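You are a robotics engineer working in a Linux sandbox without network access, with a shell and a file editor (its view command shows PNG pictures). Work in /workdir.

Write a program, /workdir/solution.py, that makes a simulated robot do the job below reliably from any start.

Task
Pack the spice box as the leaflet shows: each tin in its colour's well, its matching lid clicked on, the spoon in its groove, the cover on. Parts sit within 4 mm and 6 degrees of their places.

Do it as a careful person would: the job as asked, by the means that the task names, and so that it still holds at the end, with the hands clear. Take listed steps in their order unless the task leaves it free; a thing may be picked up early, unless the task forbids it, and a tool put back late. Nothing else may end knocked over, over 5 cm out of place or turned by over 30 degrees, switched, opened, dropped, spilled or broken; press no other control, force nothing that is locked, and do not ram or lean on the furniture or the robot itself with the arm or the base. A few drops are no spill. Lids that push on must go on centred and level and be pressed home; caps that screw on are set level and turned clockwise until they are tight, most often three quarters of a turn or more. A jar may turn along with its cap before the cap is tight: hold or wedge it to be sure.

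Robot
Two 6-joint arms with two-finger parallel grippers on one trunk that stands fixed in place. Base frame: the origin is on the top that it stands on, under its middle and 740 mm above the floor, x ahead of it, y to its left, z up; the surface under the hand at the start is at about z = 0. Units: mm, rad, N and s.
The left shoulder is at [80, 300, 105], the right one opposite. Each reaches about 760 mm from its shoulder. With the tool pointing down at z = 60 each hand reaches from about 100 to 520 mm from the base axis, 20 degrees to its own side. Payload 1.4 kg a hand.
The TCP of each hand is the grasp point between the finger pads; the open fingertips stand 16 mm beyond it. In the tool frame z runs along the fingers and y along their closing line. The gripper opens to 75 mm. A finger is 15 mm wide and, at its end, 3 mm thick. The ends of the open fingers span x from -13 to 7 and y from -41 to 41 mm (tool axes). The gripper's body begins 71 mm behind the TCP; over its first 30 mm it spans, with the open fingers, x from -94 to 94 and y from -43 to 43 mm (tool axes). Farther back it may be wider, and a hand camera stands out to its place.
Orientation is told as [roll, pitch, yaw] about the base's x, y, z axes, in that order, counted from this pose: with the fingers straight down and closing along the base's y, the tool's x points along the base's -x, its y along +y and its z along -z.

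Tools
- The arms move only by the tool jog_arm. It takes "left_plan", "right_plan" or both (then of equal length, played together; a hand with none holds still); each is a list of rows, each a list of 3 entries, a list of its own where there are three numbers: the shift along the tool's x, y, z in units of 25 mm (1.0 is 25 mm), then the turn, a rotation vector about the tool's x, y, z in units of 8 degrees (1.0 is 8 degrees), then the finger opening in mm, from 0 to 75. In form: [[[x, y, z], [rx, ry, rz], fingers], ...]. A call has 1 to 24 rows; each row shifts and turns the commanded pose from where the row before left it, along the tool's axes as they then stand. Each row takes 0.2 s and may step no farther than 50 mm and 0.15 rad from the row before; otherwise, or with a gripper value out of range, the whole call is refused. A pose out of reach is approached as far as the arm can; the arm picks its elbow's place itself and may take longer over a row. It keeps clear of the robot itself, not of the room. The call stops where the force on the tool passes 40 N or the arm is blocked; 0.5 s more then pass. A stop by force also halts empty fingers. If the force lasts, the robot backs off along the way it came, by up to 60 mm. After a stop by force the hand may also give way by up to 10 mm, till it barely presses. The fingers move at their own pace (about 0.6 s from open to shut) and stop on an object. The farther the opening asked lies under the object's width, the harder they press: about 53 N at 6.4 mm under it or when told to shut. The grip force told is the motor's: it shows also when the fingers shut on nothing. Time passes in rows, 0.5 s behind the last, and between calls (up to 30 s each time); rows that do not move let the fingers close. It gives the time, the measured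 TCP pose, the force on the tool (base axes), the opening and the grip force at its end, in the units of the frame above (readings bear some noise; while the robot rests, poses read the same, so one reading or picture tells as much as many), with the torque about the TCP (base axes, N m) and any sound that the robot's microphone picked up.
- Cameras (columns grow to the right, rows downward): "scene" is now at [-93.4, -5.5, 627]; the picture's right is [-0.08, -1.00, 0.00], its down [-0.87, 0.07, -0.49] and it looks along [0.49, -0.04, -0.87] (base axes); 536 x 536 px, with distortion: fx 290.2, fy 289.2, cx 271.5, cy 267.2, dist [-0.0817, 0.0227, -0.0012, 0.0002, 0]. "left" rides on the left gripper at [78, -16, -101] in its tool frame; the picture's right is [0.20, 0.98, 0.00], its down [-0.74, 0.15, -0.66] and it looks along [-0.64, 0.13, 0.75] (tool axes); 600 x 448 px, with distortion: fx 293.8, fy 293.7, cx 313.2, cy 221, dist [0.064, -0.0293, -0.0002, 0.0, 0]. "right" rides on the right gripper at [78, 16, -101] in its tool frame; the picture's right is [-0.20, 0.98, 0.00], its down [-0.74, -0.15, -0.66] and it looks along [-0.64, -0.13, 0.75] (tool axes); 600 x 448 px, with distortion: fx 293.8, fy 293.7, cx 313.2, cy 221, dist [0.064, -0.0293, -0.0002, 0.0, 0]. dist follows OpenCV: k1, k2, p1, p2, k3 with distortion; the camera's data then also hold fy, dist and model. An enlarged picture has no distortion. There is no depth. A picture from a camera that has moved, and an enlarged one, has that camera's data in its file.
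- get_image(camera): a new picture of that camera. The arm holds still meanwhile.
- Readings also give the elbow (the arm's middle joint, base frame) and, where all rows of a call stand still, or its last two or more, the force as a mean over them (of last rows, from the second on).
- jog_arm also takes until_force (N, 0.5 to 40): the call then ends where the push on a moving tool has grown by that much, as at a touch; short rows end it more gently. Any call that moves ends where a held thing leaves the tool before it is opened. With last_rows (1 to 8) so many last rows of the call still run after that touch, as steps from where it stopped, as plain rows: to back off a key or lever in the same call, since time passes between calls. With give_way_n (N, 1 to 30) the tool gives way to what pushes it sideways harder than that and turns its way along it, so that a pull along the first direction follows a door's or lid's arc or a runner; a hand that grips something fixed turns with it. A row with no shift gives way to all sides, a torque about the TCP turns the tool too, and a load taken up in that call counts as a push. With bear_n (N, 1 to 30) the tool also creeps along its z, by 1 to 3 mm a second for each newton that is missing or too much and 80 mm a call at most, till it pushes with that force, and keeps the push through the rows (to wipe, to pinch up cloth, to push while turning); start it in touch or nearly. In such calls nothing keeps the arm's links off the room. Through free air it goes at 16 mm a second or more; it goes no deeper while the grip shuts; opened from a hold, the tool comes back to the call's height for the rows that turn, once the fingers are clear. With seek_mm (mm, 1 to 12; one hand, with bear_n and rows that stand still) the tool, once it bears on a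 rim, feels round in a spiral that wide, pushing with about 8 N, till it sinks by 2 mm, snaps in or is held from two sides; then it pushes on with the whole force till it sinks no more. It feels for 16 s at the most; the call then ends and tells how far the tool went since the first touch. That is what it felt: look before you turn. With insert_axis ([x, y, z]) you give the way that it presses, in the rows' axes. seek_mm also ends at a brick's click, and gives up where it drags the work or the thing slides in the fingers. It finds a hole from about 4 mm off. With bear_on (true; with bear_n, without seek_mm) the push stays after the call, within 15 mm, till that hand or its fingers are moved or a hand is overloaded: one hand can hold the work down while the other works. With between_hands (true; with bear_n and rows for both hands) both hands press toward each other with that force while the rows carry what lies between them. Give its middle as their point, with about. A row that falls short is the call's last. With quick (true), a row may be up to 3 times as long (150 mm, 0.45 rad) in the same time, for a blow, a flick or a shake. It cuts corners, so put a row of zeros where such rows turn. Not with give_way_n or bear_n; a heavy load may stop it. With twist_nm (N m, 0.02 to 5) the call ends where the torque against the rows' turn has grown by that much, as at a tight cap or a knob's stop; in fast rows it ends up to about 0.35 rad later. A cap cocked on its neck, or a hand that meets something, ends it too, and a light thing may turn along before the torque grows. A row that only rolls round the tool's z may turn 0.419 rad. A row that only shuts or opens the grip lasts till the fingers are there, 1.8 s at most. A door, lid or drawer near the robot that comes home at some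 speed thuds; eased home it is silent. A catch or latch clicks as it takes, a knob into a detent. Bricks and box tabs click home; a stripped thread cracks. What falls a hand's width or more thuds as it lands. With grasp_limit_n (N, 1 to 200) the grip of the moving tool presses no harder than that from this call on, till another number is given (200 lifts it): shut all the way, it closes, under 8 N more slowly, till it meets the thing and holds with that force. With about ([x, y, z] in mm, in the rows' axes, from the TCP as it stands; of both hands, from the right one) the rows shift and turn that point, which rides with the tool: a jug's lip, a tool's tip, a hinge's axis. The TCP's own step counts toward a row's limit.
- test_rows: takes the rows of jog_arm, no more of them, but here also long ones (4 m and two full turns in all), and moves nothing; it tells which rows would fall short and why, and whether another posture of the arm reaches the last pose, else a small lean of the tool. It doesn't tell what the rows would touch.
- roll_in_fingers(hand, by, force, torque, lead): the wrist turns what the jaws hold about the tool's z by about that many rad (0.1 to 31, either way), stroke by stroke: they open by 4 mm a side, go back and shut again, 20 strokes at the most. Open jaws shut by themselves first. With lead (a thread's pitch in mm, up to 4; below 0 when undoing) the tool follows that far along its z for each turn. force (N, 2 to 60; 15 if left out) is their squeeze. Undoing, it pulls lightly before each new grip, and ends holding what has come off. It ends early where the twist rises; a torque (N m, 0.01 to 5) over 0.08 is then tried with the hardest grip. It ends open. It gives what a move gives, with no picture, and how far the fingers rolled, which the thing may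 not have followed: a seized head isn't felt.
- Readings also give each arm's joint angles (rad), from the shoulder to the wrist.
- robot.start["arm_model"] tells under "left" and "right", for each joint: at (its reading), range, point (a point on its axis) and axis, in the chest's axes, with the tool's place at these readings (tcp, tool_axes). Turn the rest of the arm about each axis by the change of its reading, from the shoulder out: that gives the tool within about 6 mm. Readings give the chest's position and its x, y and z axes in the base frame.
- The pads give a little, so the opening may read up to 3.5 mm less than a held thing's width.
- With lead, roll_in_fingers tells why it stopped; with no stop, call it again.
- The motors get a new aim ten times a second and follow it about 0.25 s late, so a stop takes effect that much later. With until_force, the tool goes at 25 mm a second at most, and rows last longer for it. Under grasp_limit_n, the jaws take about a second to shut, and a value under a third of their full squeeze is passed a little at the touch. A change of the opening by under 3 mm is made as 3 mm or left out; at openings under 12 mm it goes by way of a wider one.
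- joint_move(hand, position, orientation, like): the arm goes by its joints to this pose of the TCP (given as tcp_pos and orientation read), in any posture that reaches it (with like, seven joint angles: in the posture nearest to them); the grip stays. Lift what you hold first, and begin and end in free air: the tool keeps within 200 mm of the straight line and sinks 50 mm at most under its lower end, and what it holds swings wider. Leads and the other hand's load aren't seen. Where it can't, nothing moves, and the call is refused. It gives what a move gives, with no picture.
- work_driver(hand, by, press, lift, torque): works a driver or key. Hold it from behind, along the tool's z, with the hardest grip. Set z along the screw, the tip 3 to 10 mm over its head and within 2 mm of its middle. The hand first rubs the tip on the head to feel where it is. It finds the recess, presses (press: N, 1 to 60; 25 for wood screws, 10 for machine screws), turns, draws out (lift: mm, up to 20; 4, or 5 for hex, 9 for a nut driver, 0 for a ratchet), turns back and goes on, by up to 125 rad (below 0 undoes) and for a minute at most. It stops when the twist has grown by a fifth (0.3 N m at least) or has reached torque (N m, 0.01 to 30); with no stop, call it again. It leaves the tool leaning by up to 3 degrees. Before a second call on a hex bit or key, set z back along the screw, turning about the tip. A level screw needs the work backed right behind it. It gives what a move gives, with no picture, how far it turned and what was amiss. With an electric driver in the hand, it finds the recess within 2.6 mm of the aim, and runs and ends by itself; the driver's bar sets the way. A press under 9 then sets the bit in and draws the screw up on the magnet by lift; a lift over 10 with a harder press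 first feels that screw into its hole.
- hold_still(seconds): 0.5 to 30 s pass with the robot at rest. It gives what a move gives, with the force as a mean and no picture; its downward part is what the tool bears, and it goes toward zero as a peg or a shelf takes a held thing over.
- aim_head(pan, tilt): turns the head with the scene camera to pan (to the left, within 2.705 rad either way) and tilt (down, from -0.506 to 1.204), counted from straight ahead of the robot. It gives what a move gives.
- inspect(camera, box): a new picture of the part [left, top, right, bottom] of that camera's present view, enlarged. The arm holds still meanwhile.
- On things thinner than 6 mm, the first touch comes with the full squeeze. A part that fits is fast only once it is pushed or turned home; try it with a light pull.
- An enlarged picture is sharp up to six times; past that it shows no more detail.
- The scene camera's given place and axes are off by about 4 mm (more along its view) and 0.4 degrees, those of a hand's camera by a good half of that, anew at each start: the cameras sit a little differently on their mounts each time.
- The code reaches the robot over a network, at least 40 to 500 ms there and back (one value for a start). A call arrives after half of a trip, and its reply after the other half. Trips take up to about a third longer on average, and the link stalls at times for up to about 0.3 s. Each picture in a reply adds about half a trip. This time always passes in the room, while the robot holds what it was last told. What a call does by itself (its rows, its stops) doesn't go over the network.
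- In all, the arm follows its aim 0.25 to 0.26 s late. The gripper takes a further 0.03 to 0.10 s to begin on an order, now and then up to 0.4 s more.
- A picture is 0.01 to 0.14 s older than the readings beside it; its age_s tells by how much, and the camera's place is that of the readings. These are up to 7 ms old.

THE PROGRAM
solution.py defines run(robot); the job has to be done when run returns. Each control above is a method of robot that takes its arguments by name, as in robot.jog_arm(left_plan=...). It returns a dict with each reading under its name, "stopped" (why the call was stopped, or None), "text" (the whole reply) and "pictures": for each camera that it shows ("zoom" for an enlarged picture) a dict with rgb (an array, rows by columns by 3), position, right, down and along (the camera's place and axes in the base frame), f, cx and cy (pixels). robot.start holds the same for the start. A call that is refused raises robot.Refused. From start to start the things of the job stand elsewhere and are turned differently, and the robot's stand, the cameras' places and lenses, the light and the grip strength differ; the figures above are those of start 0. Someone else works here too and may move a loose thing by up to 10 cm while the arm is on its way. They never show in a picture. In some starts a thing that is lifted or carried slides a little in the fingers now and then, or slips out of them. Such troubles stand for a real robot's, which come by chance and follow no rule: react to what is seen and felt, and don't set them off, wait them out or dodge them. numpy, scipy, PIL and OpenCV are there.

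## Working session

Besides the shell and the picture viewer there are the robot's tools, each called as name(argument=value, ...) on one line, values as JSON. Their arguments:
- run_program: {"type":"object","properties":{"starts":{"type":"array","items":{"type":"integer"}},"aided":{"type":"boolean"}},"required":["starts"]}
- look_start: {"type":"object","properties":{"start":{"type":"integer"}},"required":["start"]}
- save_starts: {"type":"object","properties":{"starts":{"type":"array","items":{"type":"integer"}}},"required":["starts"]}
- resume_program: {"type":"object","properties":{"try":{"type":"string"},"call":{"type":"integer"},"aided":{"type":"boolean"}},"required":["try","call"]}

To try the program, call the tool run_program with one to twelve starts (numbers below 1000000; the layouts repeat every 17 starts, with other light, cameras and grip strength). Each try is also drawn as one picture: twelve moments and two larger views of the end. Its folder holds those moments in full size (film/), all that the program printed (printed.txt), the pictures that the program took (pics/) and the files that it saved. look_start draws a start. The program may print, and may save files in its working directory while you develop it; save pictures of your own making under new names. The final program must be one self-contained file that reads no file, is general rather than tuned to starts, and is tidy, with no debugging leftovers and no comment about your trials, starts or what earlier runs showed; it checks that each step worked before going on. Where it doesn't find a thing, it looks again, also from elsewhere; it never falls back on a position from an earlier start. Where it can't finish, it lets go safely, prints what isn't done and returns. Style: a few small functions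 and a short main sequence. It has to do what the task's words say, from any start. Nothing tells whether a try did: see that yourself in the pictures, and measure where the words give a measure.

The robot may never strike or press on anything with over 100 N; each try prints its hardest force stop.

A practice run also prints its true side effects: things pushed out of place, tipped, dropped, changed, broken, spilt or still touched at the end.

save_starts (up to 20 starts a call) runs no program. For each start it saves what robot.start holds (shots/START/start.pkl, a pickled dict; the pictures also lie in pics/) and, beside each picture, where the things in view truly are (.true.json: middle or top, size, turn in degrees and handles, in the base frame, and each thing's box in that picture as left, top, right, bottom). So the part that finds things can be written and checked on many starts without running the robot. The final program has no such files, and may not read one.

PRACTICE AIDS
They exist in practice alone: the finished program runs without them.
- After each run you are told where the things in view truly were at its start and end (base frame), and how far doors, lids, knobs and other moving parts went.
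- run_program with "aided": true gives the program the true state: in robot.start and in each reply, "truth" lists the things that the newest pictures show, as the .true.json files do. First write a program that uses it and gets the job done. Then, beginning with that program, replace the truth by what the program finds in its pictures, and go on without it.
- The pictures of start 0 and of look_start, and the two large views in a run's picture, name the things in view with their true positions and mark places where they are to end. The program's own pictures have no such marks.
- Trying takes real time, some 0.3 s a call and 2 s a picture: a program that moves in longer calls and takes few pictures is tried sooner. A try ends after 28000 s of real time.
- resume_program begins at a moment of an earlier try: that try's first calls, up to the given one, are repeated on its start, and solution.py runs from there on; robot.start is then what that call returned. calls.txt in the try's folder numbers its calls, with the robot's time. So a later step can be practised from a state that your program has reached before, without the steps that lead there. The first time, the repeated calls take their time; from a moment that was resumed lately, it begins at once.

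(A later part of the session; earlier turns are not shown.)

```bash
cd /workdir && wc -l src/* && cat dev/build.sh dev/ed.py
```

```text
  146 src/p1_base.py
  241 src/p2_models.py
  228 src/p3_vision.py
  209 src/p4_arm.py
  417 src/p5_task.py
 1241 total
#!/bin/bash
# build.sh [experiment.py]  -> solution.py with the development wrappers;  build.sh final -> the plain program
cd /workdir
if [ "$1" = final ]; then python -c "import sys;sys.path.insert(0,'dev');import replay;open('solution.py','w').write(replay.source())"
else python -c "import sys;sys.path.insert(0,'dev');import replay;open('solution.py','w').write(replay.source())"; cat $1 dev/tail.py >> solution.py </dev/null; fi
python -m py_compile solution.py && wc -l solution.py
p1='src/p1_base.py'; p2='src/p2_models.py'; p3='src/p3_vision.py'; p4='src/p4_arm.py'; p5='src/p5_task.py'
def sub(f,a,b):
    s=open(f).read(); assert s.count(a)==1,(f,a,s.count(a)); open(f,'w').write(s.replace(a,b))
def cut(f,a,b,new):
    s=open(f).read(); i=s.index(a); j=s.index(b,i) if b else len(s); open(f,'w').write(s[:i]+new+s[j:])
```

```bash
cd /workdir && cat src/p1* src/p2*
```

```text
"""Pack the spice box: tins, lids, spoon and cover, in the leaflet's order.

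Lengths are in mm and poses are 4 x 4 matrices in the base frame. The hand cameras find each
thing by fitting a model of it, and the box itself serves to calibrate both arms.
"""
from collections import namedtuple
from contextlib import suppress
from copy import copy
from functools import partial
from itertools import islice, product

import cv2
import numpy as np
from numpy.linalg import inv, norm
from scipy.ndimage import maximum_filter1d, minimum_filter1d
from scipy.optimize import least_squares
from scipy.spatial.transform import Rotation

UP = np.array([0.0, 0.0, 1.0])
FINGERS_DOWN = np.diag([-1.0, 1.0, -1.0])


class Trouble(Exception):
    """A step did not work."""


# ---------------------------------------------------------------- geometry

def turn(vector):
    return cv2.Rodrigues(np.asarray(vector, float))[0]


def frame(position=(0, 0, 0), rotation=np.eye(3)):
    pose = np.eye(4)
    pose[:3, :3], pose[:3, 3] = rotation, position
    return pose


def position(pose):
    return pose[:3, 3]


def upright(position, yaw=0.0):
    return frame(position, turn(UP * yaw))


def carry(pose, points):
    return np.asarray(points, float) @ pose[:3, :3].T + pose[:3, 3]


def gap(a, b):
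    """The shift and the rotation vector that lead from pose a to pose b."""
    return np.r_[b[:3, 3] - a[:3, 3], Rotation.from_matrix(b[:3, :3] @ a[:3, :3].T).as_rotvec()]


def nudge(pose, step):
    return frame(pose[:3, 3] + step[:3], turn(step[3:]) @ pose[:3, :3])


def nudges(steps):
    """The poses that rows of shift and rotation vector stand for."""
    poses = np.tile(np.eye(4), (len(steps), 1, 1))
    poses[:, :3, :3], poses[:, :3, 3] = Rotation.from_rotvec(steps[:, 3:]).as_matrix(), steps[:, :3]
    return poses


def tipped(point, yaw, roll):
    """A roll and then a yaw about a point; angles in degrees."""
    return frame(point, Rotation.from_euler("xz", [roll, yaw], degrees=True).as_matrix()) @ frame(-point)


def between(a, b, stride, angle):
    """Poses from just after a up to b, at most stride and angle apart."""
    way = gap(a, b)
    count = int(max(norm(way[:3]) / stride, norm(way[3:]) / angle)) + 1
    return [nudge(a, way * k / count) for k in range(1, count + 1)]


def raised(pose, height):
    return frame(UP * height) @ pose


def level(pose):
    return upright(position(pose), heading(pose[:3, 0]))


def heading(vector):
    return np.arctan2(vector[1], vector[0])


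def unit(vectors):
    return vectors / (norm(vectors, axis=-1, keepdims=True) + 1e-9)


def arc(radius, z, count, start=0, end=360, centre=(0, 0)):
    """Rows of point and tangent along a level circle, from one angle in degrees to the other."""
    angle = np.radians(start + (end - start) * (np.arange(count) + 0.5) / count)
    outward = np.c_[np.cos(angle), np.sin(angle), 0 * angle]
    return np.c_[radius * outward + [*centre, z], np.sign(end - start) * np.cross(UP, outward)]


def line(a, b, count):
    """Rows of point and tangent along a straight line."""
    span = np.subtract(b, a)
    return np.c_[a + np.outer((np.arange(count) + 0.5) / count, span), np.tile(unit(span), (count, 1))]


def loop(corners, spacing):
    """Rows of point and tangent round a polygon."""
    sides = zip(corners, np.roll(corners, -1, axis=0))
    return np.vstack([line(a, b, int(norm(b - a) / spacing) + 1) for a, b in sides])


def rectangle(x, y, z, spacing, centre=0):
    return loop(np.array([(centre - x, -y, z), (centre + x, -y, z), (centre + x, y, z), (centre - x, y, z)], float), spacing)


def silhouette(points, eye, spacing):
    """The outline of a convex solid as seen from eye."""
    ahead = unit(points.mean(0) - eye)
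    right = unit(np.cross(ahead, [0.001, 0, 1]))
    local = (points - eye) @ np.transpose([right, np.cross(right, ahead), ahead])
    corners = cv2.convexHull(np.float32(local[:, :2] / np.maximum(local[:, 2:], 5)), returnPoints=False)
    return loop(points[corners.ravel()], spacing)


def block(xs, ys, zs):
    return np.array([(x, y, z) for x in xs for y in ys for z in zs], float)


def lathe(*rings, centre=(0, 0)):
    """Points on a round solid, given as (radius, z) pairs."""
    return np.vstack([arc(radius, z, 32, centre=centre)[:, :3] for radius, z in rings])


def hand_pose(position, yaw, lean, roll=0):
    """A tool pose with the fingers leaning toward yaw; angles in degrees."""
    rotation = Rotation.from_euler("xyz", [roll, -lean, yaw], degrees=True).as_matrix()
    return frame(position, rotation @ FINGERS_DOWN)


def hand_angles(pose):
    """The yaw, lean and roll of a tool pose, in degrees."""
    return Rotation.from_matrix(pose[:3, :3] @ FINGERS_DOWN).as_euler("xyz", degrees=True)[::-1] * [1, -1, 1]


# ---------------------------------------------------------------- the things

# Paints are multiples of the table's colour. For each set: faces that look up, walls, the spice.
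SETS = {
    "red": ((1.0, 0.35, 0.38), (0.62, 0.22, 0.21), (0.62, 0.25, 0.25)),
    "black": ((0.34, 0.35, 0.4), (0.22, 0.21, 0.2), (0.22, 0.22, 0.25)),
    "yellow": ((1.2, 1.12, 0.5), (0.86, 0.78, 0.3), (0.82, 0.66, 0.25)),
    "brown": ((0.7, 0.54, 0.48), (0.48, 0.36, 0.3), (0.43, 0.37, 0.31)),
    "white": ((1.45, 1.57, 1.85), (0.75, 0.78, 0.87), (1.05, 1.14, 1.33)),
    "green": ((0.37, 0.72, 0.47), (0.3, 0.53, 0.37), (0.56, 0.7, 0.48)),
    "blue": ((0.37, 0.59, 1.22), (0.26, 0.42, 0.8), (0.66, 0.68, 0.71)),
    "purple": ((0.58, 0.42, 1.05), (0.38, 0.27, 0.6), (0.29, 0.25, 0.3)),
    "orange": ((1.2, 0.68, 0.33), (0.66, 0.41, 0.21), (0.64, 0.38, 0.25)),
}
PAINT = {"table": (1, 1, 1), "wood": (0.81, 0.63, 0.56), "finger": (0.3, 0.33, 0.38),
         "brass": (1.0, 0.83, 0.45), "handle": (0.98, 0.83, 0.63), "frame": (0.62, 0.47, 0.39)}
PAINT.update({colour + part: paint for colour in SETS for part, paint in zip(("", " wall", " spice"), SETS[colour])})

# The leaflet fills the box row by row, from the back.
ROWS = (("red", "black", "yellow"), ("brown", "white", "green"), ("blue", "purple", "orange"))
WELLS = {colour: (77 - 60 * i, 60 * j - 60) for i, row in enumerate(ROWS) for j, colour in enumerate(row)}


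def sides(radius, low, high, count):
    """The outline of an upright cylinder's wall, seen from -x."""
    x, y = -0.14 * radius, 0.99 * radius
    return np.r_[line((x, -y, low), (x, -y, high), count), line((x, y, high), (x, y, low), count)]


def moved(model, pose):
    return {paint: np.c_[carry(pose, edges[:, :3]), edges[:, 3:] @ pose[:3, :3].T] for paint, edges in model.items()}


class Thing:
    """Anything on the table. Its model(eye) maps each paint to edges that have this paint on their left."""

    colour = None
    shape = ()  # upright blocks: half length, half width, corner radius, height
    middle = 0  # the height of its middle
    turns = [(0, 0)]  # the yaws and rolls, in degrees, at which it looks different as it stands
    tumbles = []  # and as it may lie after a fall
    rocks = 0  # the tilt from which it falls upright
    spins = [0]  # the turns at which it may be set down
    yaws = range(0, 360, 10)  # the sides from which it can be taken
    rolls = [0]  # and the sides that may be up meanwhile
    overlap = 0  # how much farther the fingers must reach when they lie across it
    twists = [(0, 0)]  # how far askew, in yaw and roll, the fingers may close on it
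    leans = (20, 15, 25, 10, 30, 5)  # the hand's leans that let its camera guide it into its seat
    doubt = 0.35  # a lower score is no sighting
    zoom = 2  # how far a close picture of it may be enlarged
    weight = 0.3  # N
    pushes = (6,)  # the forces, in N, with which it is pressed home
    slack = 12  # how far the fingers open to let it go
    play = 5  # how far from its seat it may seem to be

    def __init__(self, name, mark=None, seat=None):
        self.name, self.mark, self.seat = name, mark, seat  # seat is its place in the box
        self.pose, self.packed = None, False
        self.last, self.guesses = np.array([350, 0, 0]), []  # where it was last seen or held, and has been sought since

    @property
    def tilted(self):
        return self.pose[2, 2] < 0.97

    @property
    def handle(self):
        """The level pose of the point at which the fingers take it."""
        return upright(carry(self.pose, UP * self.pinch), heading(self.pose[:3, 0]))

    def lose(self, why):
        """End the present attempt; the next one begins with a look over the table."""
        self.pose = None
        raise Trouble(f"the {self.name} {why}")

    def solids(self, pose):
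        ring = arc(1, 0, 16)[:, :3]
        return [carry(pose, np.vstack([ring * radius + np.sign(ring) * [x - radius, y - radius, 0] + UP * z for z in (0, height)]))
                for x, y, radius, height in self.shape]

    def opaque(self, pose):
        return self.solids(pose)

    def distance(self, points):
        local, nearest = carry(inv(self.pose), points), np.inf
        for x, y, radius, height in self.shape:
            beyond = abs(local[..., :2]) - [x - radius, y - radius]
            aside = norm(np.maximum(beyond, 0), axis=-1) + np.minimum(beyond.max(-1), 0) - radius
            nearest = np.minimum(nearest, np.maximum(aside, local[..., 2] - height))
        return nearest

    def grasps(self, lean):
        """Pairs of a hand pose in its frame, and of its pose in the hand once the fingers have shut."""
        tips = frame(UP * (self.overlap * np.sin(np.radians(lean)) ** 2 - FINGER[0][0]))
        for roll, yaw in product(self.rolls, self.yaws):
            pinched, hand = tipped(UP * self.middle, 0, roll) @ frame(UP * self.pinch), hand_pose((0, 0, 0), yaw, lean) @ tips
            for twist in self.twists:
                askew = Rotation.from_euler("zx", twist, degrees=True).as_matrix()
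                yield pinched @ frame(rotation=askew) @ hand, inv(pinched @ hand)


class Post(Thing):
    """A part of the robot that stands on the table."""

    def __init__(self, position, radius, height):
        super().__init__("robot")
        self.pose, self.shape = upright(position * [1, 1, 0]), [(radius, radius, radius, height)]


class Leaflet(Thing):
    """The leaflet leans back on its stand, before the wall. Its origin is its lower left corner."""

    slope, span = np.array([0.47, 0, 0.88]), np.array([0, -422, 0])

    def model(self, eye):
        edge = 160 * self.slope
        return {"white": np.r_[line(edge, (0, 0, 0), 16), line((0, 0, 0), self.span, 24), line(self.span, self.span + edge, 16)]}

    def distance(self, points):
        x, y, z = np.moveaxis(carry(inv(self.pose), points), -1, 0)
        board = np.max([z * self.slope[0] - x * self.slope[2], y, self.span[1] - y], axis=0)
        return np.minimum(board, 200 - x) - 8


class Tin(Thing):
    shape, spins, marks = [(22, 22, 22, 40)], range(0, 360, 10), arc(22, 11, 5, 130, 230)[:, :3]
    middle, tumbles, rocks, overlap = 20, list(product(range(0, 360, 20), (25, 50, 75, 90))), 25, 10
    pinch, opening, width, depth, doubt = 30, 64, 42.5, 20, 0.22

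    def __init__(self, colour):
        super().__init__(colour + " tin", colour + " wall", upright((*WELLS[colour], 8)))
        self.colour = colour

    def model(self, eye):
        model = {self.name: arc(22, 40, 16, 105, 255)}
        if eye[2] > 55:
            model = {self.colour + " spice": arc(21, 40, 48), self.name: arc(21, 35.1, 12, -60, 60)}
        if eye[2] < -15:  # no spice may show in its bottom
            model[self.colour + " spice"] = arc(20.5, 0, 32)
        if self.packed:
            model |= {self.mark: np.r_[arc(22.1, 30.8, 24, 255, 105), sides(22.1, 22, 30, 4)], "steel": sides(22, 32, 40, 4)}
        else:
            label = np.r_[arc(22.1, 7, 20, 105, 255), arc(22.1, 30.8, 20, 255, 105), sides(22.1, 9, 29, 8)]
            model |= {self.mark: label, "steel": arc(22, 1.4, 16, 115, 245)}
        return moved(model, upright((0, 0, 0), heading(-eye)))


class Lid(Thing):
    shape, spins, marks = [(25, 25, 25, 10), (9, 9, 9, 24)], range(0, 360, 10), arc(15, 10, 5)[:, :3]
    middle, tumbles, rocks = 8, list(product(range(0, 360, 30), (20, 45))), 20
    pinch, opening, width, depth, pushes = 17, 40, 14, 7, (10, 18, 24, 29, 33, 36)

    def __init__(self, colour):
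        super().__init__(colour + " lid", colour, upright((*WELLS[colour], 41)))
        self.colour = colour

    def model(self, eye):
        model = {self.colour + " wall": np.r_[arc(25, -0.5, 32, 100, 260), sides(25, 1, 8, 3)], self.mark: arc(24.5, 9.3, 32, -90, 90),
                 self.name: np.r_[arc(25, 8.6, 20, 110, 250), arc(7.1, 24, 12)]}
        return moved(model, upright((0, 0, 0), heading(-eye)))


class Spoon(Thing):
    shape, turns, yaws, leans = [(51, 9, 9, 19)], list(product(range(0, 360, 6), [0])), [0], (35, 40, 45)
    middle, tumbles, rocks, rolls = 9, list(product(range(0, 360, 8), (-90, 90))), 45, [0, -90, 90]
    twists = [(yaw, roll) for yaw in range(-30, 31, 10) for roll in range(-30, 31, 10)]
    marks = [(0, 0, 17)]
    pinch, opening, width, depth, pushes, slack, play = 13.5, 34, 14, 8, (), 6, 2.8

    def __init__(self):
        super().__init__("spoon", "handle", upright((-92, 0, 20), -np.pi / 2))

    def model(self, eye):
        handle = block((-12.8, 47.8), (-2.8, 2.8), (3.2, 15.8))[:, None] + 3.2 * unit(block(*[(-1, 0, 1)] * 3))
        bowl = lathe((11, 10.8), (9.5, 3.7), (5, 0), centre=(-40, 0))
        return {"handle": silhouette(handle.reshape(-1, 3), eye, 3), "brass": silhouette(bowl, eye, 2),
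                "rims": np.vstack([arc(radius, 10.8, 30, centre=(-40, 0)) for radius in (10, 11)])}


class Cover(Thing):
    shape, turns, leans = [(121, 104, 2, 55), (13, 13, 13, 80)], list(product(range(0, 180, 3), [0])), (20, 25, 15)
    middle, spins, marks = 28, [0, 180], [(0, 0, 80)]
    pinch, opening, width, depth, doubt, zoom, weight = 64, 50, 23, 13, 0.28, 1, 4.2

    def __init__(self):
        super().__init__("cover", "brass", upright((0, 0, 15)))

    def opaque(self, pose):
        """The knob and the four walls; the top is glass."""
        walls = [block((x * 115, x * 121), (-104, 104), (0, 55)) for x in (-1, 1)] + [block((-121, 121), (y * 98, y * 104), (0, 55)) for y in (-1, 1)]
        return [carry(pose, solid) for solid in (*walls, lathe((13, 52), (13, 80)))]

    def model(self, eye):
        facing = np.degrees(heading(eye))
        knob = np.r_[silhouette(lathe((12.5, 74), (12.5, 77.3), (10.9, 80)), eye, 3), arc(12.9, 55, 24, facing - 110, facing + 110)]
        return {"frame": silhouette(block((-121, 121), (-104, 104), (0, 55)), eye, 10), "wood": rectangle(115, -98, 55, 10), "brass": knob}


class Box(Thing):
    shape = [(121, 104, 2, 28)]

    def __init__(self):
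        super().__init__("box")
        self.contents = []

    def model(self, eye):
        """The rims of the block, the groove and the wells, as far as the contents leave them in sight."""
        model = {colour: arc(27.8, 28, 36, centre=well) for colour, well in WELLS.items() if colour != "brown"}
        model["rims"] = np.vstack([rectangle(113.6, 96.7, 28, 6), rectangle(13, 57.5, 28, 5, -92)]
                                  + [arc(22.8, 28, 18, centre=well) for well in WELLS.values()])
        for part in self.contents:
            for paint, edges in model.items():
                rays = edges[:, None, :3] + unit(eye - edges[:, None, :3]) * np.arange(2, 70, 5)[:, None]
                model[paint] = edges[part.distance(carry(self.pose, rays)).min(1) > 0]
        return {paint: edges for paint, edges in model.items() if len(edges)}

    def patches(self):
        """Points at which each well's colour shows from afar. Brown does not show on the wood."""
        lidded = [part.colour for part in self.contents if isinstance(part, Lid)]
        return {colour: arc(*((20, 51) if colour in lidded else (26, 28)), 9, centre=well)
                for colour, well in WELLS.items() if colour != "brown"}


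FINGER = ((13, -9, 1.6), (-13, -28, 6.3), (-48, -49, 20.5), (-75, -94, 25))  # z, far edge's x, thickness


def finger_model(opening):
    edges = []
    for side in (-1, 1):
        outer = [(7.8, side * (opening / 2 + thickness), z) for z, _, thickness in FINGER[2::-1]]
        inner = [(far, side * opening / 2, z) for z, far, _ in FINGER[:3]]
        edges += [line(*pair[::side], 10) for corners in (outer, inner) for pair in zip(corners, corners[1:])]
    return {"finger": np.vstack(edges)}


def finger_solids(opening):
    """Corner points of convex pieces that cover the fingers and the gripper's body."""
    solids = [[(x, y, z) for x in (-94, 12) for y in (-65, 65) for z in (-62, -85)]]
    for side in (-1, 1):
        slices = [[(x, side * (opening / 2 + y), z) for x in (8, far) for y in (0, thickness)] for z, far, thickness in FINGER]
        solids += [a + b for a, b in zip(slices, slices[1:])]
    return np.array(solids, float)
```

```bash
cd /workdir && cat src/p3* src/p4*
```

```text
# ---------------------------------------------------------------- seeing

TONES = np.float32([[0.33, 1.5, -0.75], [0.33, -1.5, -0.75], [0.33, 0, 1.5]])  # to brightness and two hues


def sample(image, uv):
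    flat = np.float32(uv).reshape(-1, 2)
    values = cv2.remap(image, np.resize(flat, (len(flat) // 500 + 1, 500, 2)), None, cv2.INTER_LINEAR)
    return values.reshape(-1, *image.shape[2:])[:len(flat)].reshape(*uv.shape[:-1], *image.shape[2:])


def exposure(colour):
    """The brightness of the table, judged from all pixels with its hue or that of the wood."""
    levels = []
    for paint in (PAINT["table"], PAINT["wood"]):
        ratio = colour[::4, ::4].reshape(-1, 3) / paint
        levels += list(ratio.mean(1)[ratio.std(1) < 0.05 * ratio.mean(1)])
    return np.median(levels) if levels else 1.0


class View:
    """A picture with its camera's pose; clear tells which pixels nothing is known to hide."""

    def __init__(self, picture, pose, balance):
        self.pose, self.focal, self.centre = pose, picture["f"], np.array([picture["cx"], picture["cy"]])
        colour = cv2.GaussianBlur(np.float32(picture["rgb"] / balance), (0, 0), 0.7)
        self.colour = colour / np.float32(exposure(colour[:len(colour) // 2]))
        self.tone = np.log(self.colour + 0.15) @ TONES
        self.clear = np.ones(colour.shape[:2], np.float32)
        self.maps = {}

    def project(self, points):
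        local = (points - self.pose[:3, 3]) @ self.pose[:3, :3]
        return local[..., :2] / np.maximum(local[..., 2:], 5) * self.focal + self.centre

    def without(self, solids, margin=3):
        """The same view with these convex solids blanked out."""
        view = copy(self)
        view.clear = self.clear.copy()
        for points in solids:
            depth = (points - self.pose[:3, 3]) @ self.pose[:3, 2] - 5
            ahead, behind = np.flatnonzero(depth > 0), np.flatnonzero(depth <= 0)
            cuts = [(points[a] * depth[b] - points[b] * depth[a]) / (depth[b] - depth[a]) for a in ahead for b in behind]
            if len(ahead):
                hull = cv2.convexHull(np.int32(self.project(np.array([*points[ahead], *cuts]))))
                cv2.fillConvexPoly(view.clear, hull, 0)
                cv2.polylines(view.clear, [hull], True, 0, 2 * margin)
        return view

    def unlikeness(self, name):
        """How far each pixel is from a paint in any likely shade; 1 is barely alike."""
        if name not in self.maps:
            paint = np.float32(PAINT[name])
            shade = np.clip(self.colour @ paint / (paint @ paint), 0.55, 1.5)
            self.maps[name] = norm(self.colour - shade[..., None] * paint, axis=2) / (0.06 + 0.4 * paint.std())
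        return self.maps[name]

    def likeness(self, name, uv):
        return np.exp(-sample(self.unlikeness(name), uv) ** 2)

    def outline(self, edges, poses):
        """The edges' pixels at these poses, and the unit steps from there into their paint."""
        rotations, origins = np.swapaxes(poses[..., :3, :3], -1, -2), poses[..., None, :3, 3]
        points = edges[:, :3] @ rotations + origins
        uv = self.project(points)
        along = unit(self.project(points + edges[:, 3:] @ rotations) - uv)
        return uv, along[..., ::-1] * [1, -1]


def contrast(view, model, poses, width):
    """For each pose, how well the paints show inside the model's edges and not outside."""
    total, count = 0, 0
    for paint in PAINT.keys() & model:
        edges = model[paint]
        uv, inward = view.outline(edges, poses)
        step = inward * (width * view.focal / norm(poses[:, :3, 3] - view.pose[:3, 3], axis=1))[:, None, None]
        seen = sample(view.clear, uv + step) * sample(view.clear, uv - step)
        total += ((view.likeness(paint, uv + step) - view.likeness(paint, uv - step)) * seen).sum(1)
        count += (seen.sum(1) + len(edges)) / 2
    return total / count


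def trace(view, paint, uv, inward, steps):
    """How much each step inward from each pixel looks like an edge of this paint, and whether it is unhidden."""
    across, along = inward[:, None], inward[:, None, ::-1] * [2, -2]
    probes = uv[:, None] + steps[:, None] * across
    change = sum(sample(view.tone, probes + k * along + across) - sample(view.tone, probes + k * along - across) for k in (-1, 0, 1))
    power = (change ** 2).sum(2)
    merit = (power >= maximum_filter1d(power, 7)) * power / (power + 0.06)
    if paint in PAINT:
        merit *= 0.6 + 0.4 * (view.likeness(paint, probes + 3 * across) - view.likeness(paint, probes - 3 * across))
    else:
        merit *= 0.6
    seen = minimum_filter1d(sample(view.clear, probes), 7) > 0.99
    return np.stack([merit * seen, seen])


Fit = namedtuple("Fit", "pose share count")
Find = namedtuple("Find", "thing score pose")


def fit(view, model, pose, spread):
    """Move a model onto its edges. spread holds the likely errors of pose, in mm and degrees about
    its own axes. Tells the share of the unhidden edge points that agree, and their count."""
    scale, state, random = np.r_[spread[:3], np.radians(spread[3:])], np.zeros(6), np.random.default_rng(0)
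    edges, paints = np.vstack(list(model.values())), np.repeat(list(model), [len(part) for part in model.values()])

    def placed(state):
        return pose @ frame(state[:3] * scale[:3], turn(state[3:] * scale[3:]))

    for pixels in (12, 4, 1.5):
        uv, inward = view.outline(edges, placed(state))
        slopes = np.transpose([((view.outline(edges, placed(state + step))[0] - uv) * inward).sum(1) for step in np.eye(6) / 100]) * 100
        steps = np.arange(-3 * pixels - 3, 3 * pixels + 3.1, 0.5)
        merit, seen = np.concatenate([trace(view, paint, uv[paints == paint], inward[paints == paint], steps) for paint in model], axis=1)
        shown = seen[:, len(steps) // 2] > 0
        if shown.sum() < 6:
            return Fit(pose, 0, 0)
        merit, slopes, shifts = merit[shown], slopes[shown], np.zeros((1, 6))
        for width in (pixels, pixels / 2, pixels / 4):
            blur = max(width / 4, 0.8)
            nearness = np.max([np.roll(merit, k, 1) * np.exp(-(k / blur) ** 2 / 8) for k in range(-int(5 * blur), int(5 * blur) + 1)], axis=0)
            spreading = np.linalg.cholesky(inv(slopes.T @ slopes / len(slopes) / width ** 2 * 2 + np.eye(6) / 2))
            shifts = np.r_[shifts, shifts[random.integers(len(shifts), size=1500)] + random.normal(size=(1500, 6)) @ spreading.T]
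            columns = np.clip(np.rint((shifts @ slopes.T - steps[0]) * 2).astype(int), 0, len(steps) - 1)
            scores = nearness[np.arange(len(slopes)), columns].sum(1) - 0.5 * ((state + shifts) ** 2).sum(1)
            shifts = shifts[np.argsort(-scores)[:30]]
        state = state + shifts[0]
    shift = shifts[0]
    state = state - shift
    for _ in range(6):
        pull = merit * np.exp(-(steps - (slopes @ shift)[:, None]) ** 2 / 2)
        weighted = slopes.T / (pull.sum(1) + 0.2) * 2
        shift = np.linalg.solve(weighted * pull.sum(1) @ slopes + np.eye(6), weighted @ (pull @ steps) - state)
    count = int((pull.max(1) > 0.15).sum())
    return Fit(placed(state + shift), count / len(pull), count)


def refit(view, thing, pose, spread):
    """Fit a thing near a pose; if it matches badly there, try a little to each side too."""
    def attempt(start):
        return fit(view, thing.model(carry(inv(start), position(view.pose))), start, spread)

    found = attempt(pose)
    if 0 < found.share < 0.6:
        found = max([found] + [attempt(pose @ frame(shift)) for shift in arc(1.8 * spread[0], 0, 6)[:, :3]], key=lambda one: one.count)
    return found


def showing(view, thing, pose):
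    """How well the picture shows the thing at this pose, from 0 to 1."""
    return contrast(view, thing.model(carry(inv(pose), view.pose[:3, 3])), pose[None], 2.5)[0]


def bare(view, spot):
    """Whether nothing but the table shows round a spot."""
    uv = view.project(spot + lathe((10, 0), (20, 0), (30, 0)))
    covered = (view.likeness("table", uv) < 0.2) * sample(view.clear, uv)
    return covered.mean() < 0.12


def glimpse(view, thing, typical, poses, width):
    """The same, but roughly and for many poses at which it looks as at a typical one."""
    model = thing.model(carry(inv(typical), position(view.pose)))
    return contrast(view, {paint: edges[::2] for paint, edges in model.items()}, poses, width)


def find_box(view, box, guess, spread=(50, 50, 12, 3, 3, 12)):
    """Search at random round the guess for poses that bring each well near its colour, then fit."""
    random = np.random.default_rng(0)
    scale, steps = np.r_[spread[:3], np.radians(spread[3:])], np.zeros((1, 6))
    rings = [(cv2.distanceTransform(np.uint8((view.unlikeness(paint) > 1) | (view.clear == 0)), cv2.DIST_L2, 3), patch)
             for paint, patch in box.patches().items()]
    for pixels in (20, 10, 5, 3, 2):
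        steps = steps[random.integers(len(steps), size=2000)] + random.normal(size=(2000, 6)) * scale
        poses = guess @ nudges(steps)
        nearness = sum(sample(np.exp(-away / pixels), view.outline(ring, poses)[0]).sum(1) for away, ring in rings)
        order = np.argsort(-nearness)
        steps, scale = steps[order[:20]], np.minimum(scale, np.array([0.5, 0.5, 0.4, 0.002, 0.002, 0.004]) * pixels)
    return refit(view, box, poses[order[0]], (6, 6, 6, 2, 2, 2))


def find_leaflet(views, leaflet, spots):
    """The pose, on or near one of these spots, at which all pictures together show the leaflet best."""
    poses = np.array([upright(spot) for spot in spots])
    for width, steps in ((10, block(*[range(-12, 13, 3)] * 2, np.arange(-0.08, 0.09, 0.02))), (4, np.zeros((1, 3)))):
        best = poses[np.argmax(sum(contrast(view, leaflet.model(None), poses, width) for view in views))]
        poses = np.array([best @ upright((x, y, 0), yaw) for x, y, yaw in steps])
    return best


def find(view, thing, spots, turns):
    """The thing's best fit among these spots to stand on and these turns."""
    spots = spots[norm(spots - position(view.pose), axis=1) < 420]
    facing = nudges(np.c_[spots, np.outer(heading((spots - position(view.pose)).T), UP)])
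    marks = view.project(thing.marks @ np.swapaxes(facing[:, :3, :3], 1, 2) + spots[:, None])
    facing = facing[(view.likeness(thing.mark, marks) * sample(view.clear, marks)).mean(1) > 0.2]
    best = Find(thing, 0, None)
    for angles in turns if len(facing) else ():
        poses = facing @ tipped(UP * thing.middle, *angles)
        scores = glimpse(view, thing, poses[len(poses) // 2], poses, 4)
        if scores.max() > max(best.score, thing.doubt / 2):
            best = Find(thing, scores.max(), poses[scores.argmax()])
    if best.score == 0:
        return best
    found = refit(view, thing, best.pose, (5, 5, 3, 1, 1, 3))
    return Find(thing, showing(view, thing, found.pose) * found.share, found.pose)


def settle(views, thing, pose, tilt):
    """Search at random round a pose, tilting it or not, for the one that all pictures together show best."""
    random, middle = np.random.default_rng(0), frame(UP * thing.middle)
    point = position(pose @ middle)
    views = [view for view in views if sample(view.clear, view.project(point[None]))[0] and norm(point - position(view.pose)) < 420]
    for size in (8, 6, 4, 3, 2, 1):
        steps = np.r_[np.zeros((1, 6)), random.normal(size=(300, 6)) * size * [1, 1, 1, tilt, tilt, 0.01]]
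        poses = pose @ middle @ nudges(steps) @ inv(middle)
        scores = sum(glimpse(view, thing, pose, poses, 2 + size / 2) for view in views) / (len(views) + 1)
        pose = poses[np.argmax(scores)]
    return Find(thing, np.max(scores), pose)


def find_all(views, thing, spots, turns, tilt):
    """The best finds of the single pictures, each settled in all of them."""
    finds = sorted((find(view, thing, spots, turns) for view in views), key=lambda one: -one.score)
    return [settle(views, thing, one.pose, tilt) for one in finds[:10] if one.score > 0]


# ---------------------------------------------------------------- the arms

JOINTS = [0, 1, 3, 4, 5, 6]
FRICTION = np.array([4.5, 12, 12, 9, 7, 9]) / 1000  # how far each joint trails its command, rad
STIFFNESS = np.array([80, 85, 75, 9, 10, 10]) * 1000  # N mm per rad


def camera_pose(picture):
    axes = np.transpose([picture["right"], picture["down"], picture["along"]])
    return frame(picture["position"], Rotation.from_matrix(axes).as_matrix())


class Arm:
    """One arm. Its readings are off by a fixed angle in each joint; its methods work in true poses."""

    def __init__(self, robot, side):
        self.robot, self.side = robot, side
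        model, chest = robot.start["arm_model"][side], np.array(robot.start["chest position"])
        self.rest, self.limits = np.array(model["at"])[JOINTS], np.array(model["range"])[JOINTS]
        self.points, self.axes = np.array(model["point"])[JOINTS] + chest, unit(np.array(model["axis"])[JOINTS])
        self.tool = frame(model["tcp"] + chest, Rotation.from_matrix(np.transpose(model["tool_axes"])).as_matrix())
        self.offsets, self.balance, self.grip, self.heard = np.zeros(6), None, 75, ""
        self.load, self.hold = None, None  # what the fingers hold, and its pose in the tool frame
        self.command, self.adrift, self.trail = self.tool, False, 0.75 * np.array([-FRICTION, FRICTION])
        self.note(robot.start)
        self.told_mount = self.mount = inv(self.forward(self.joints)[0]) @ camera_pose(robot.start["pictures"][side])

    def forward(self, joints):
        """The tool's pose at these joint angles, and its Jacobian."""
        pose, points, axes = np.eye(4), [], []
        for point, axis, angle in zip(self.points, self.axes, joints - self.rest):
            points.append(carry(pose, point))
            axes.append(pose[:3, :3] @ axis)
            rotation = turn(axis * angle)
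            pose = pose @ frame(point - rotation @ point, rotation)
        pose = pose @ self.tool
        return pose, np.c_[np.cross(axes, pose[:3, 3] - points), axes].T

    def solve(self, pose, joints):
        """The joint angles for a pose, starting from joints, and whether they reach it."""
        weight = np.array([1, 1, 1, 200, 200, 200])
        for _ in range(30):
            now, jacobian = self.forward(joints)
            miss, jacobian = gap(now, pose) * weight, jacobian * weight[:, None]
            if abs(miss).max() < 0.02:
                break
            jacobian *= np.clip(joints + np.sign(miss @ jacobian), *self.limits.T) != joints  # not those at their stops
            step = np.linalg.solve(jacobian.T @ jacobian + 25 * np.eye(6), jacobian.T @ miss)
            joints = np.clip(joints + step * min(1, 0.4 / abs(step).max()), *self.limits.T)
        return joints, abs(miss).max() < 0.5

    def note(self, reply):
        self.reply, self.width, self.force = reply, reply[self.side + "_grip_width"], reply[self.side + "_wrist_force"]
        self.heard += str(reply.get("heard", ""))
        roll, pitch, yaw = np.degrees(reply[self.side + "_orientation"])
        told = hand_pose(reply[self.side + "_tcp_pos"], yaw, -pitch, roll)
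        self.joints = self.solve(told, np.array(reply[self.side + "_joint angles"])[JOINTS])[0]

    @property
    def pose(self):
        return self.forward(self.joints + self.offsets)[0]

    def posture(self, pose):
        """The joint angles for a pose, and whether they reach it with the elbow bent and no joint at its stop."""
        joints, reached = self.solve(pose, np.r_[-heading(pose[:3, 3] - self.points[0]), self.rest[1:]])
        return joints, reached and joints[2] > 0.45 and abs(joints - self.offsets - self.limits.T).min() > 0.03

    def radius(self, pose):
        return norm((position(pose) - self.points[0])[:2])

    def over(self, pose, height):
        """A pose lifted to at least this height, and drawn toward the shoulder if it is out of reach there."""
        pose = raised(pose, max(0, height - pose[2, 3]))
        while self.radius(pose) > 380 and not self.posture(pose)[1]:
            pose = frame(15 * unit((self.points[0] - position(pose)) * [1, 1, 0])) @ pose
        return pose

    def polar(self, pose):
        """A pose as radius and bearing from the shoulder, height, and the hand's angles against that bearing."""
        bearing = heading(position(pose) - self.points[0])
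        return np.r_[self.radius(pose), bearing, pose[2, 3], hand_angles(upright((0, 0, 0), -bearing) @ pose)]

    def swing(self, start, end, reach):
        """Poses that lead in an arc from start to end, with the arm drawn in to this reach on the way."""
        start, end = self.polar(start), self.polar(end)
        way = [start]
        for stop in (np.r_[min(start[0], reach), start[1:]], np.r_[min(end[0], reach), end[1:]], end):
            count = int(np.ceil(norm((stop - way[-1]) * [1, stop[0], 1, 5, 5, 5]) / 38))
            way.extend(np.linspace(way[-1], stop, count + 1)[1:])
        shoulder = self.points[0] * [1, 1, 0]
        return [upright(shoulder, bearing) @ hand_pose((radius, 0, z), *angles) for radius, bearing, z, *angles in way]

    def outline(self, opening):
        """Points on the fingers, the gripper's body and the camera, in the tool frame."""
        body, *fingers = finger_solids(opening)
        edges = [loop(solid[[0, 1, 5, 4, 6, 7, 3, 2]], 8)[:, :3] for solid in fingers]
        camera = position(self.mount) + block(*[(-16, 16)] * 3)
        return np.vstack([*edges, *fingers, body[:4], lathe((45, -71), (45, -110)), camera])

    def rows(self, commands):
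        rows, last = [], self.command
        for command in commands:
            for pose in between(last, command, 45, 0.14):
                step, last = gap(np.eye(4), inv(last) @ pose), pose
                rows.append([list(step[:3] / 25), list(np.degrees(step[3:]) / 8), self.grip])
        return rows

    def allows(self, poses):
        """Whether the robot would go through these poses without meeting itself."""
        commands = [self.command] + [self.aim(self.posture(pose)[0] - self.offsets) for pose in poses[-24:]]
        steps = [gap(np.eye(4), inv(a) @ b) for a, b in zip(commands, commands[1:])]
        rows = [[list(step[:3] / 25), list(np.degrees(step[3:]) / 8), self.grip] for step in steps]
        return "would fall short" not in self.robot.test_rows(**{self.side + "_plan": rows})["text"]

    def send(self, rows):
        """Play rows; tells whether they all ran as given."""
        for first in range(0, len(rows), 24):
            self.note(self.robot.jog_arm(**{self.side + "_plan": rows[first:first + 24]}))
            if self.reply["stopped"] or "out of reach" in self.reply["text"]:
                self.adrift, self.command = True, self.forward(self.joints)[0]
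                return False
        return True

    def aim(self, joints, lift=0):
        """The command that makes the soft joints, at these angles, bear the load and lift it with this force."""
        if self.load:
            pose, jacobian = self.forward(joints + self.offsets)
            torques = jacobian.T @ np.r_[UP, np.cross(pose[:3, :3] @ position(self.hold), UP)]
            joints = joints + (self.load.weight + lift) * torques / STIFFNESS
        return self.forward(np.clip(joints, *(self.limits + [0.02, -0.02]).T))[0]

    def follow(self, commands):
        rows, self.command = self.rows(commands), commands[-1]
        return self.send(rows)

    def move(self, *poses, stride=40, touch=False):
        """Go in straight lines through the poses, leading each joint by what it is known to trail."""
        goal = turned = self.joints
        start, way, commands = self.pose, np.zeros(6), []
        for end in poses:
            for pose in between(start, end, stride, 0.13):
                goal = self.solve(pose, goal + self.offsets)[0] - self.offsets
                way = np.clip(way + (goal - turned) / 0.002, -1, 1)
                lead = ((1 - way) * self.trail[0] + (1 + way) * self.trail[1]) / 2
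                turned = goal
                commands.append(self.aim(goal + lead))
            start = end
        done = self.follow(commands)
        if done and not touch and not self.adrift:
            self.trail += 0.5 * (np.array([way == -1, way == 1]) * np.clip(goal - self.joints, -0.01, 0.01))
        self.dbg = way, goal - self.joints, lead
        return done

    def press(self, force):
        """Press the load straight down."""
        command = self.aim(self.joints, -force)
        return self.follow([*between(self.command, command, 8, 0.04), command])

    def fingers(self, opening):
        self.grip = opening
        self.follow([self.command])

    def anchor(self):
        """After a stop the commanded pose is unknown: set it anew, in free air."""
        if self.adrift:
            angles = np.radians(hand_angles(self.command))[::-1] * [1, -1, 1]
            with suppress(self.robot.Refused):
                self.note(self.robot.joint_move(hand=self.side, position=list(position(self.command)), orientation=list(angles)))
                self.adrift = False

    def look(self, at=None, zoom=1):
        """Take a picture, enlarged round a point if one is given. The first, of the bare table,
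        also tells the colour cast and the camera's seat."""
        lens = self.robot.start["pictures"][self.side]
        size = np.array(lens["rgb"].shape[1::-1])
        corner = (0, 0)
        if zoom > 1:
            ray = carry(inv(self.pose @ self.mount), at)
            corner = np.clip(ray[:2] / ray[2] * lens["f"] + [lens["cx"], lens["cy"]] - size / zoom / 2, 0, size - size / zoom)
        box = [int(edge) for edge in (*corner, *(corner + size / zoom))]
        picture = self.robot.inspect(camera=self.side, box=box)["pictures"]["zoom"]
        self.joints = self.solve(camera_pose(picture) @ inv(self.told_mount), self.joints)[0]
        if self.balance is None:
            self.balance = np.median(picture["rgb"][:150].reshape(-1, 3), axis=0)
            fingers = fit(View(picture, self.mount, self.balance), finger_model(self.width), np.eye(4), (3, 2, 3, 0.2, 0.2, 0.2))
            self.mount = inv(fingers.pose) @ self.mount
        return View(picture, self.pose @ self.mount, self.balance).without(carry(self.pose, finger_solids(self.width)))


def calibrate(arms, sightings):
    """Set each arm's joint offsets so that all sightings (arm, view, joints, box pose) agree on the box."""
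    marks = np.array([(*well, 28) for well in WELLS.values()])
    pixels = [view.project(carry(box, marks)) for _, view, _, box in sightings]
    guess = upright(sightings[0][3][:3, 3] * [1, 1, 0], heading(sightings[0][3][:3, 0]))
    spread = np.r_[np.tile([0.04] * 6 + [0.5] * 3 + [0.003] * 3, 2), 50, 50, 1.5, 0.002, 0.002, 0.2]

    def misses(state):
        errors, rows = (state * spread).reshape(5, 6), [state]
        for (arm, view, joints, _), seen in zip(sightings, pixels):
            k = 2 * arms.index(arm)
            view.pose = arm.forward(joints + errors[k])[0] @ nudge(arm.mount, errors[k + 1])
            rows.append((view.project(carry(nudge(guess, errors[4]), marks)) - seen).ravel() / 0.7)
        return np.concatenate(rows)

    errors = (least_squares(misses, np.zeros(30), loss="soft_l1").x * spread).reshape(5, 6)
    for k, arm in enumerate(arms):
        arm.offsets, arm.mount = errors[2 * k], nudge(arm.mount, errors[2 * k + 1])
    return nudge(guess, errors[4])
```

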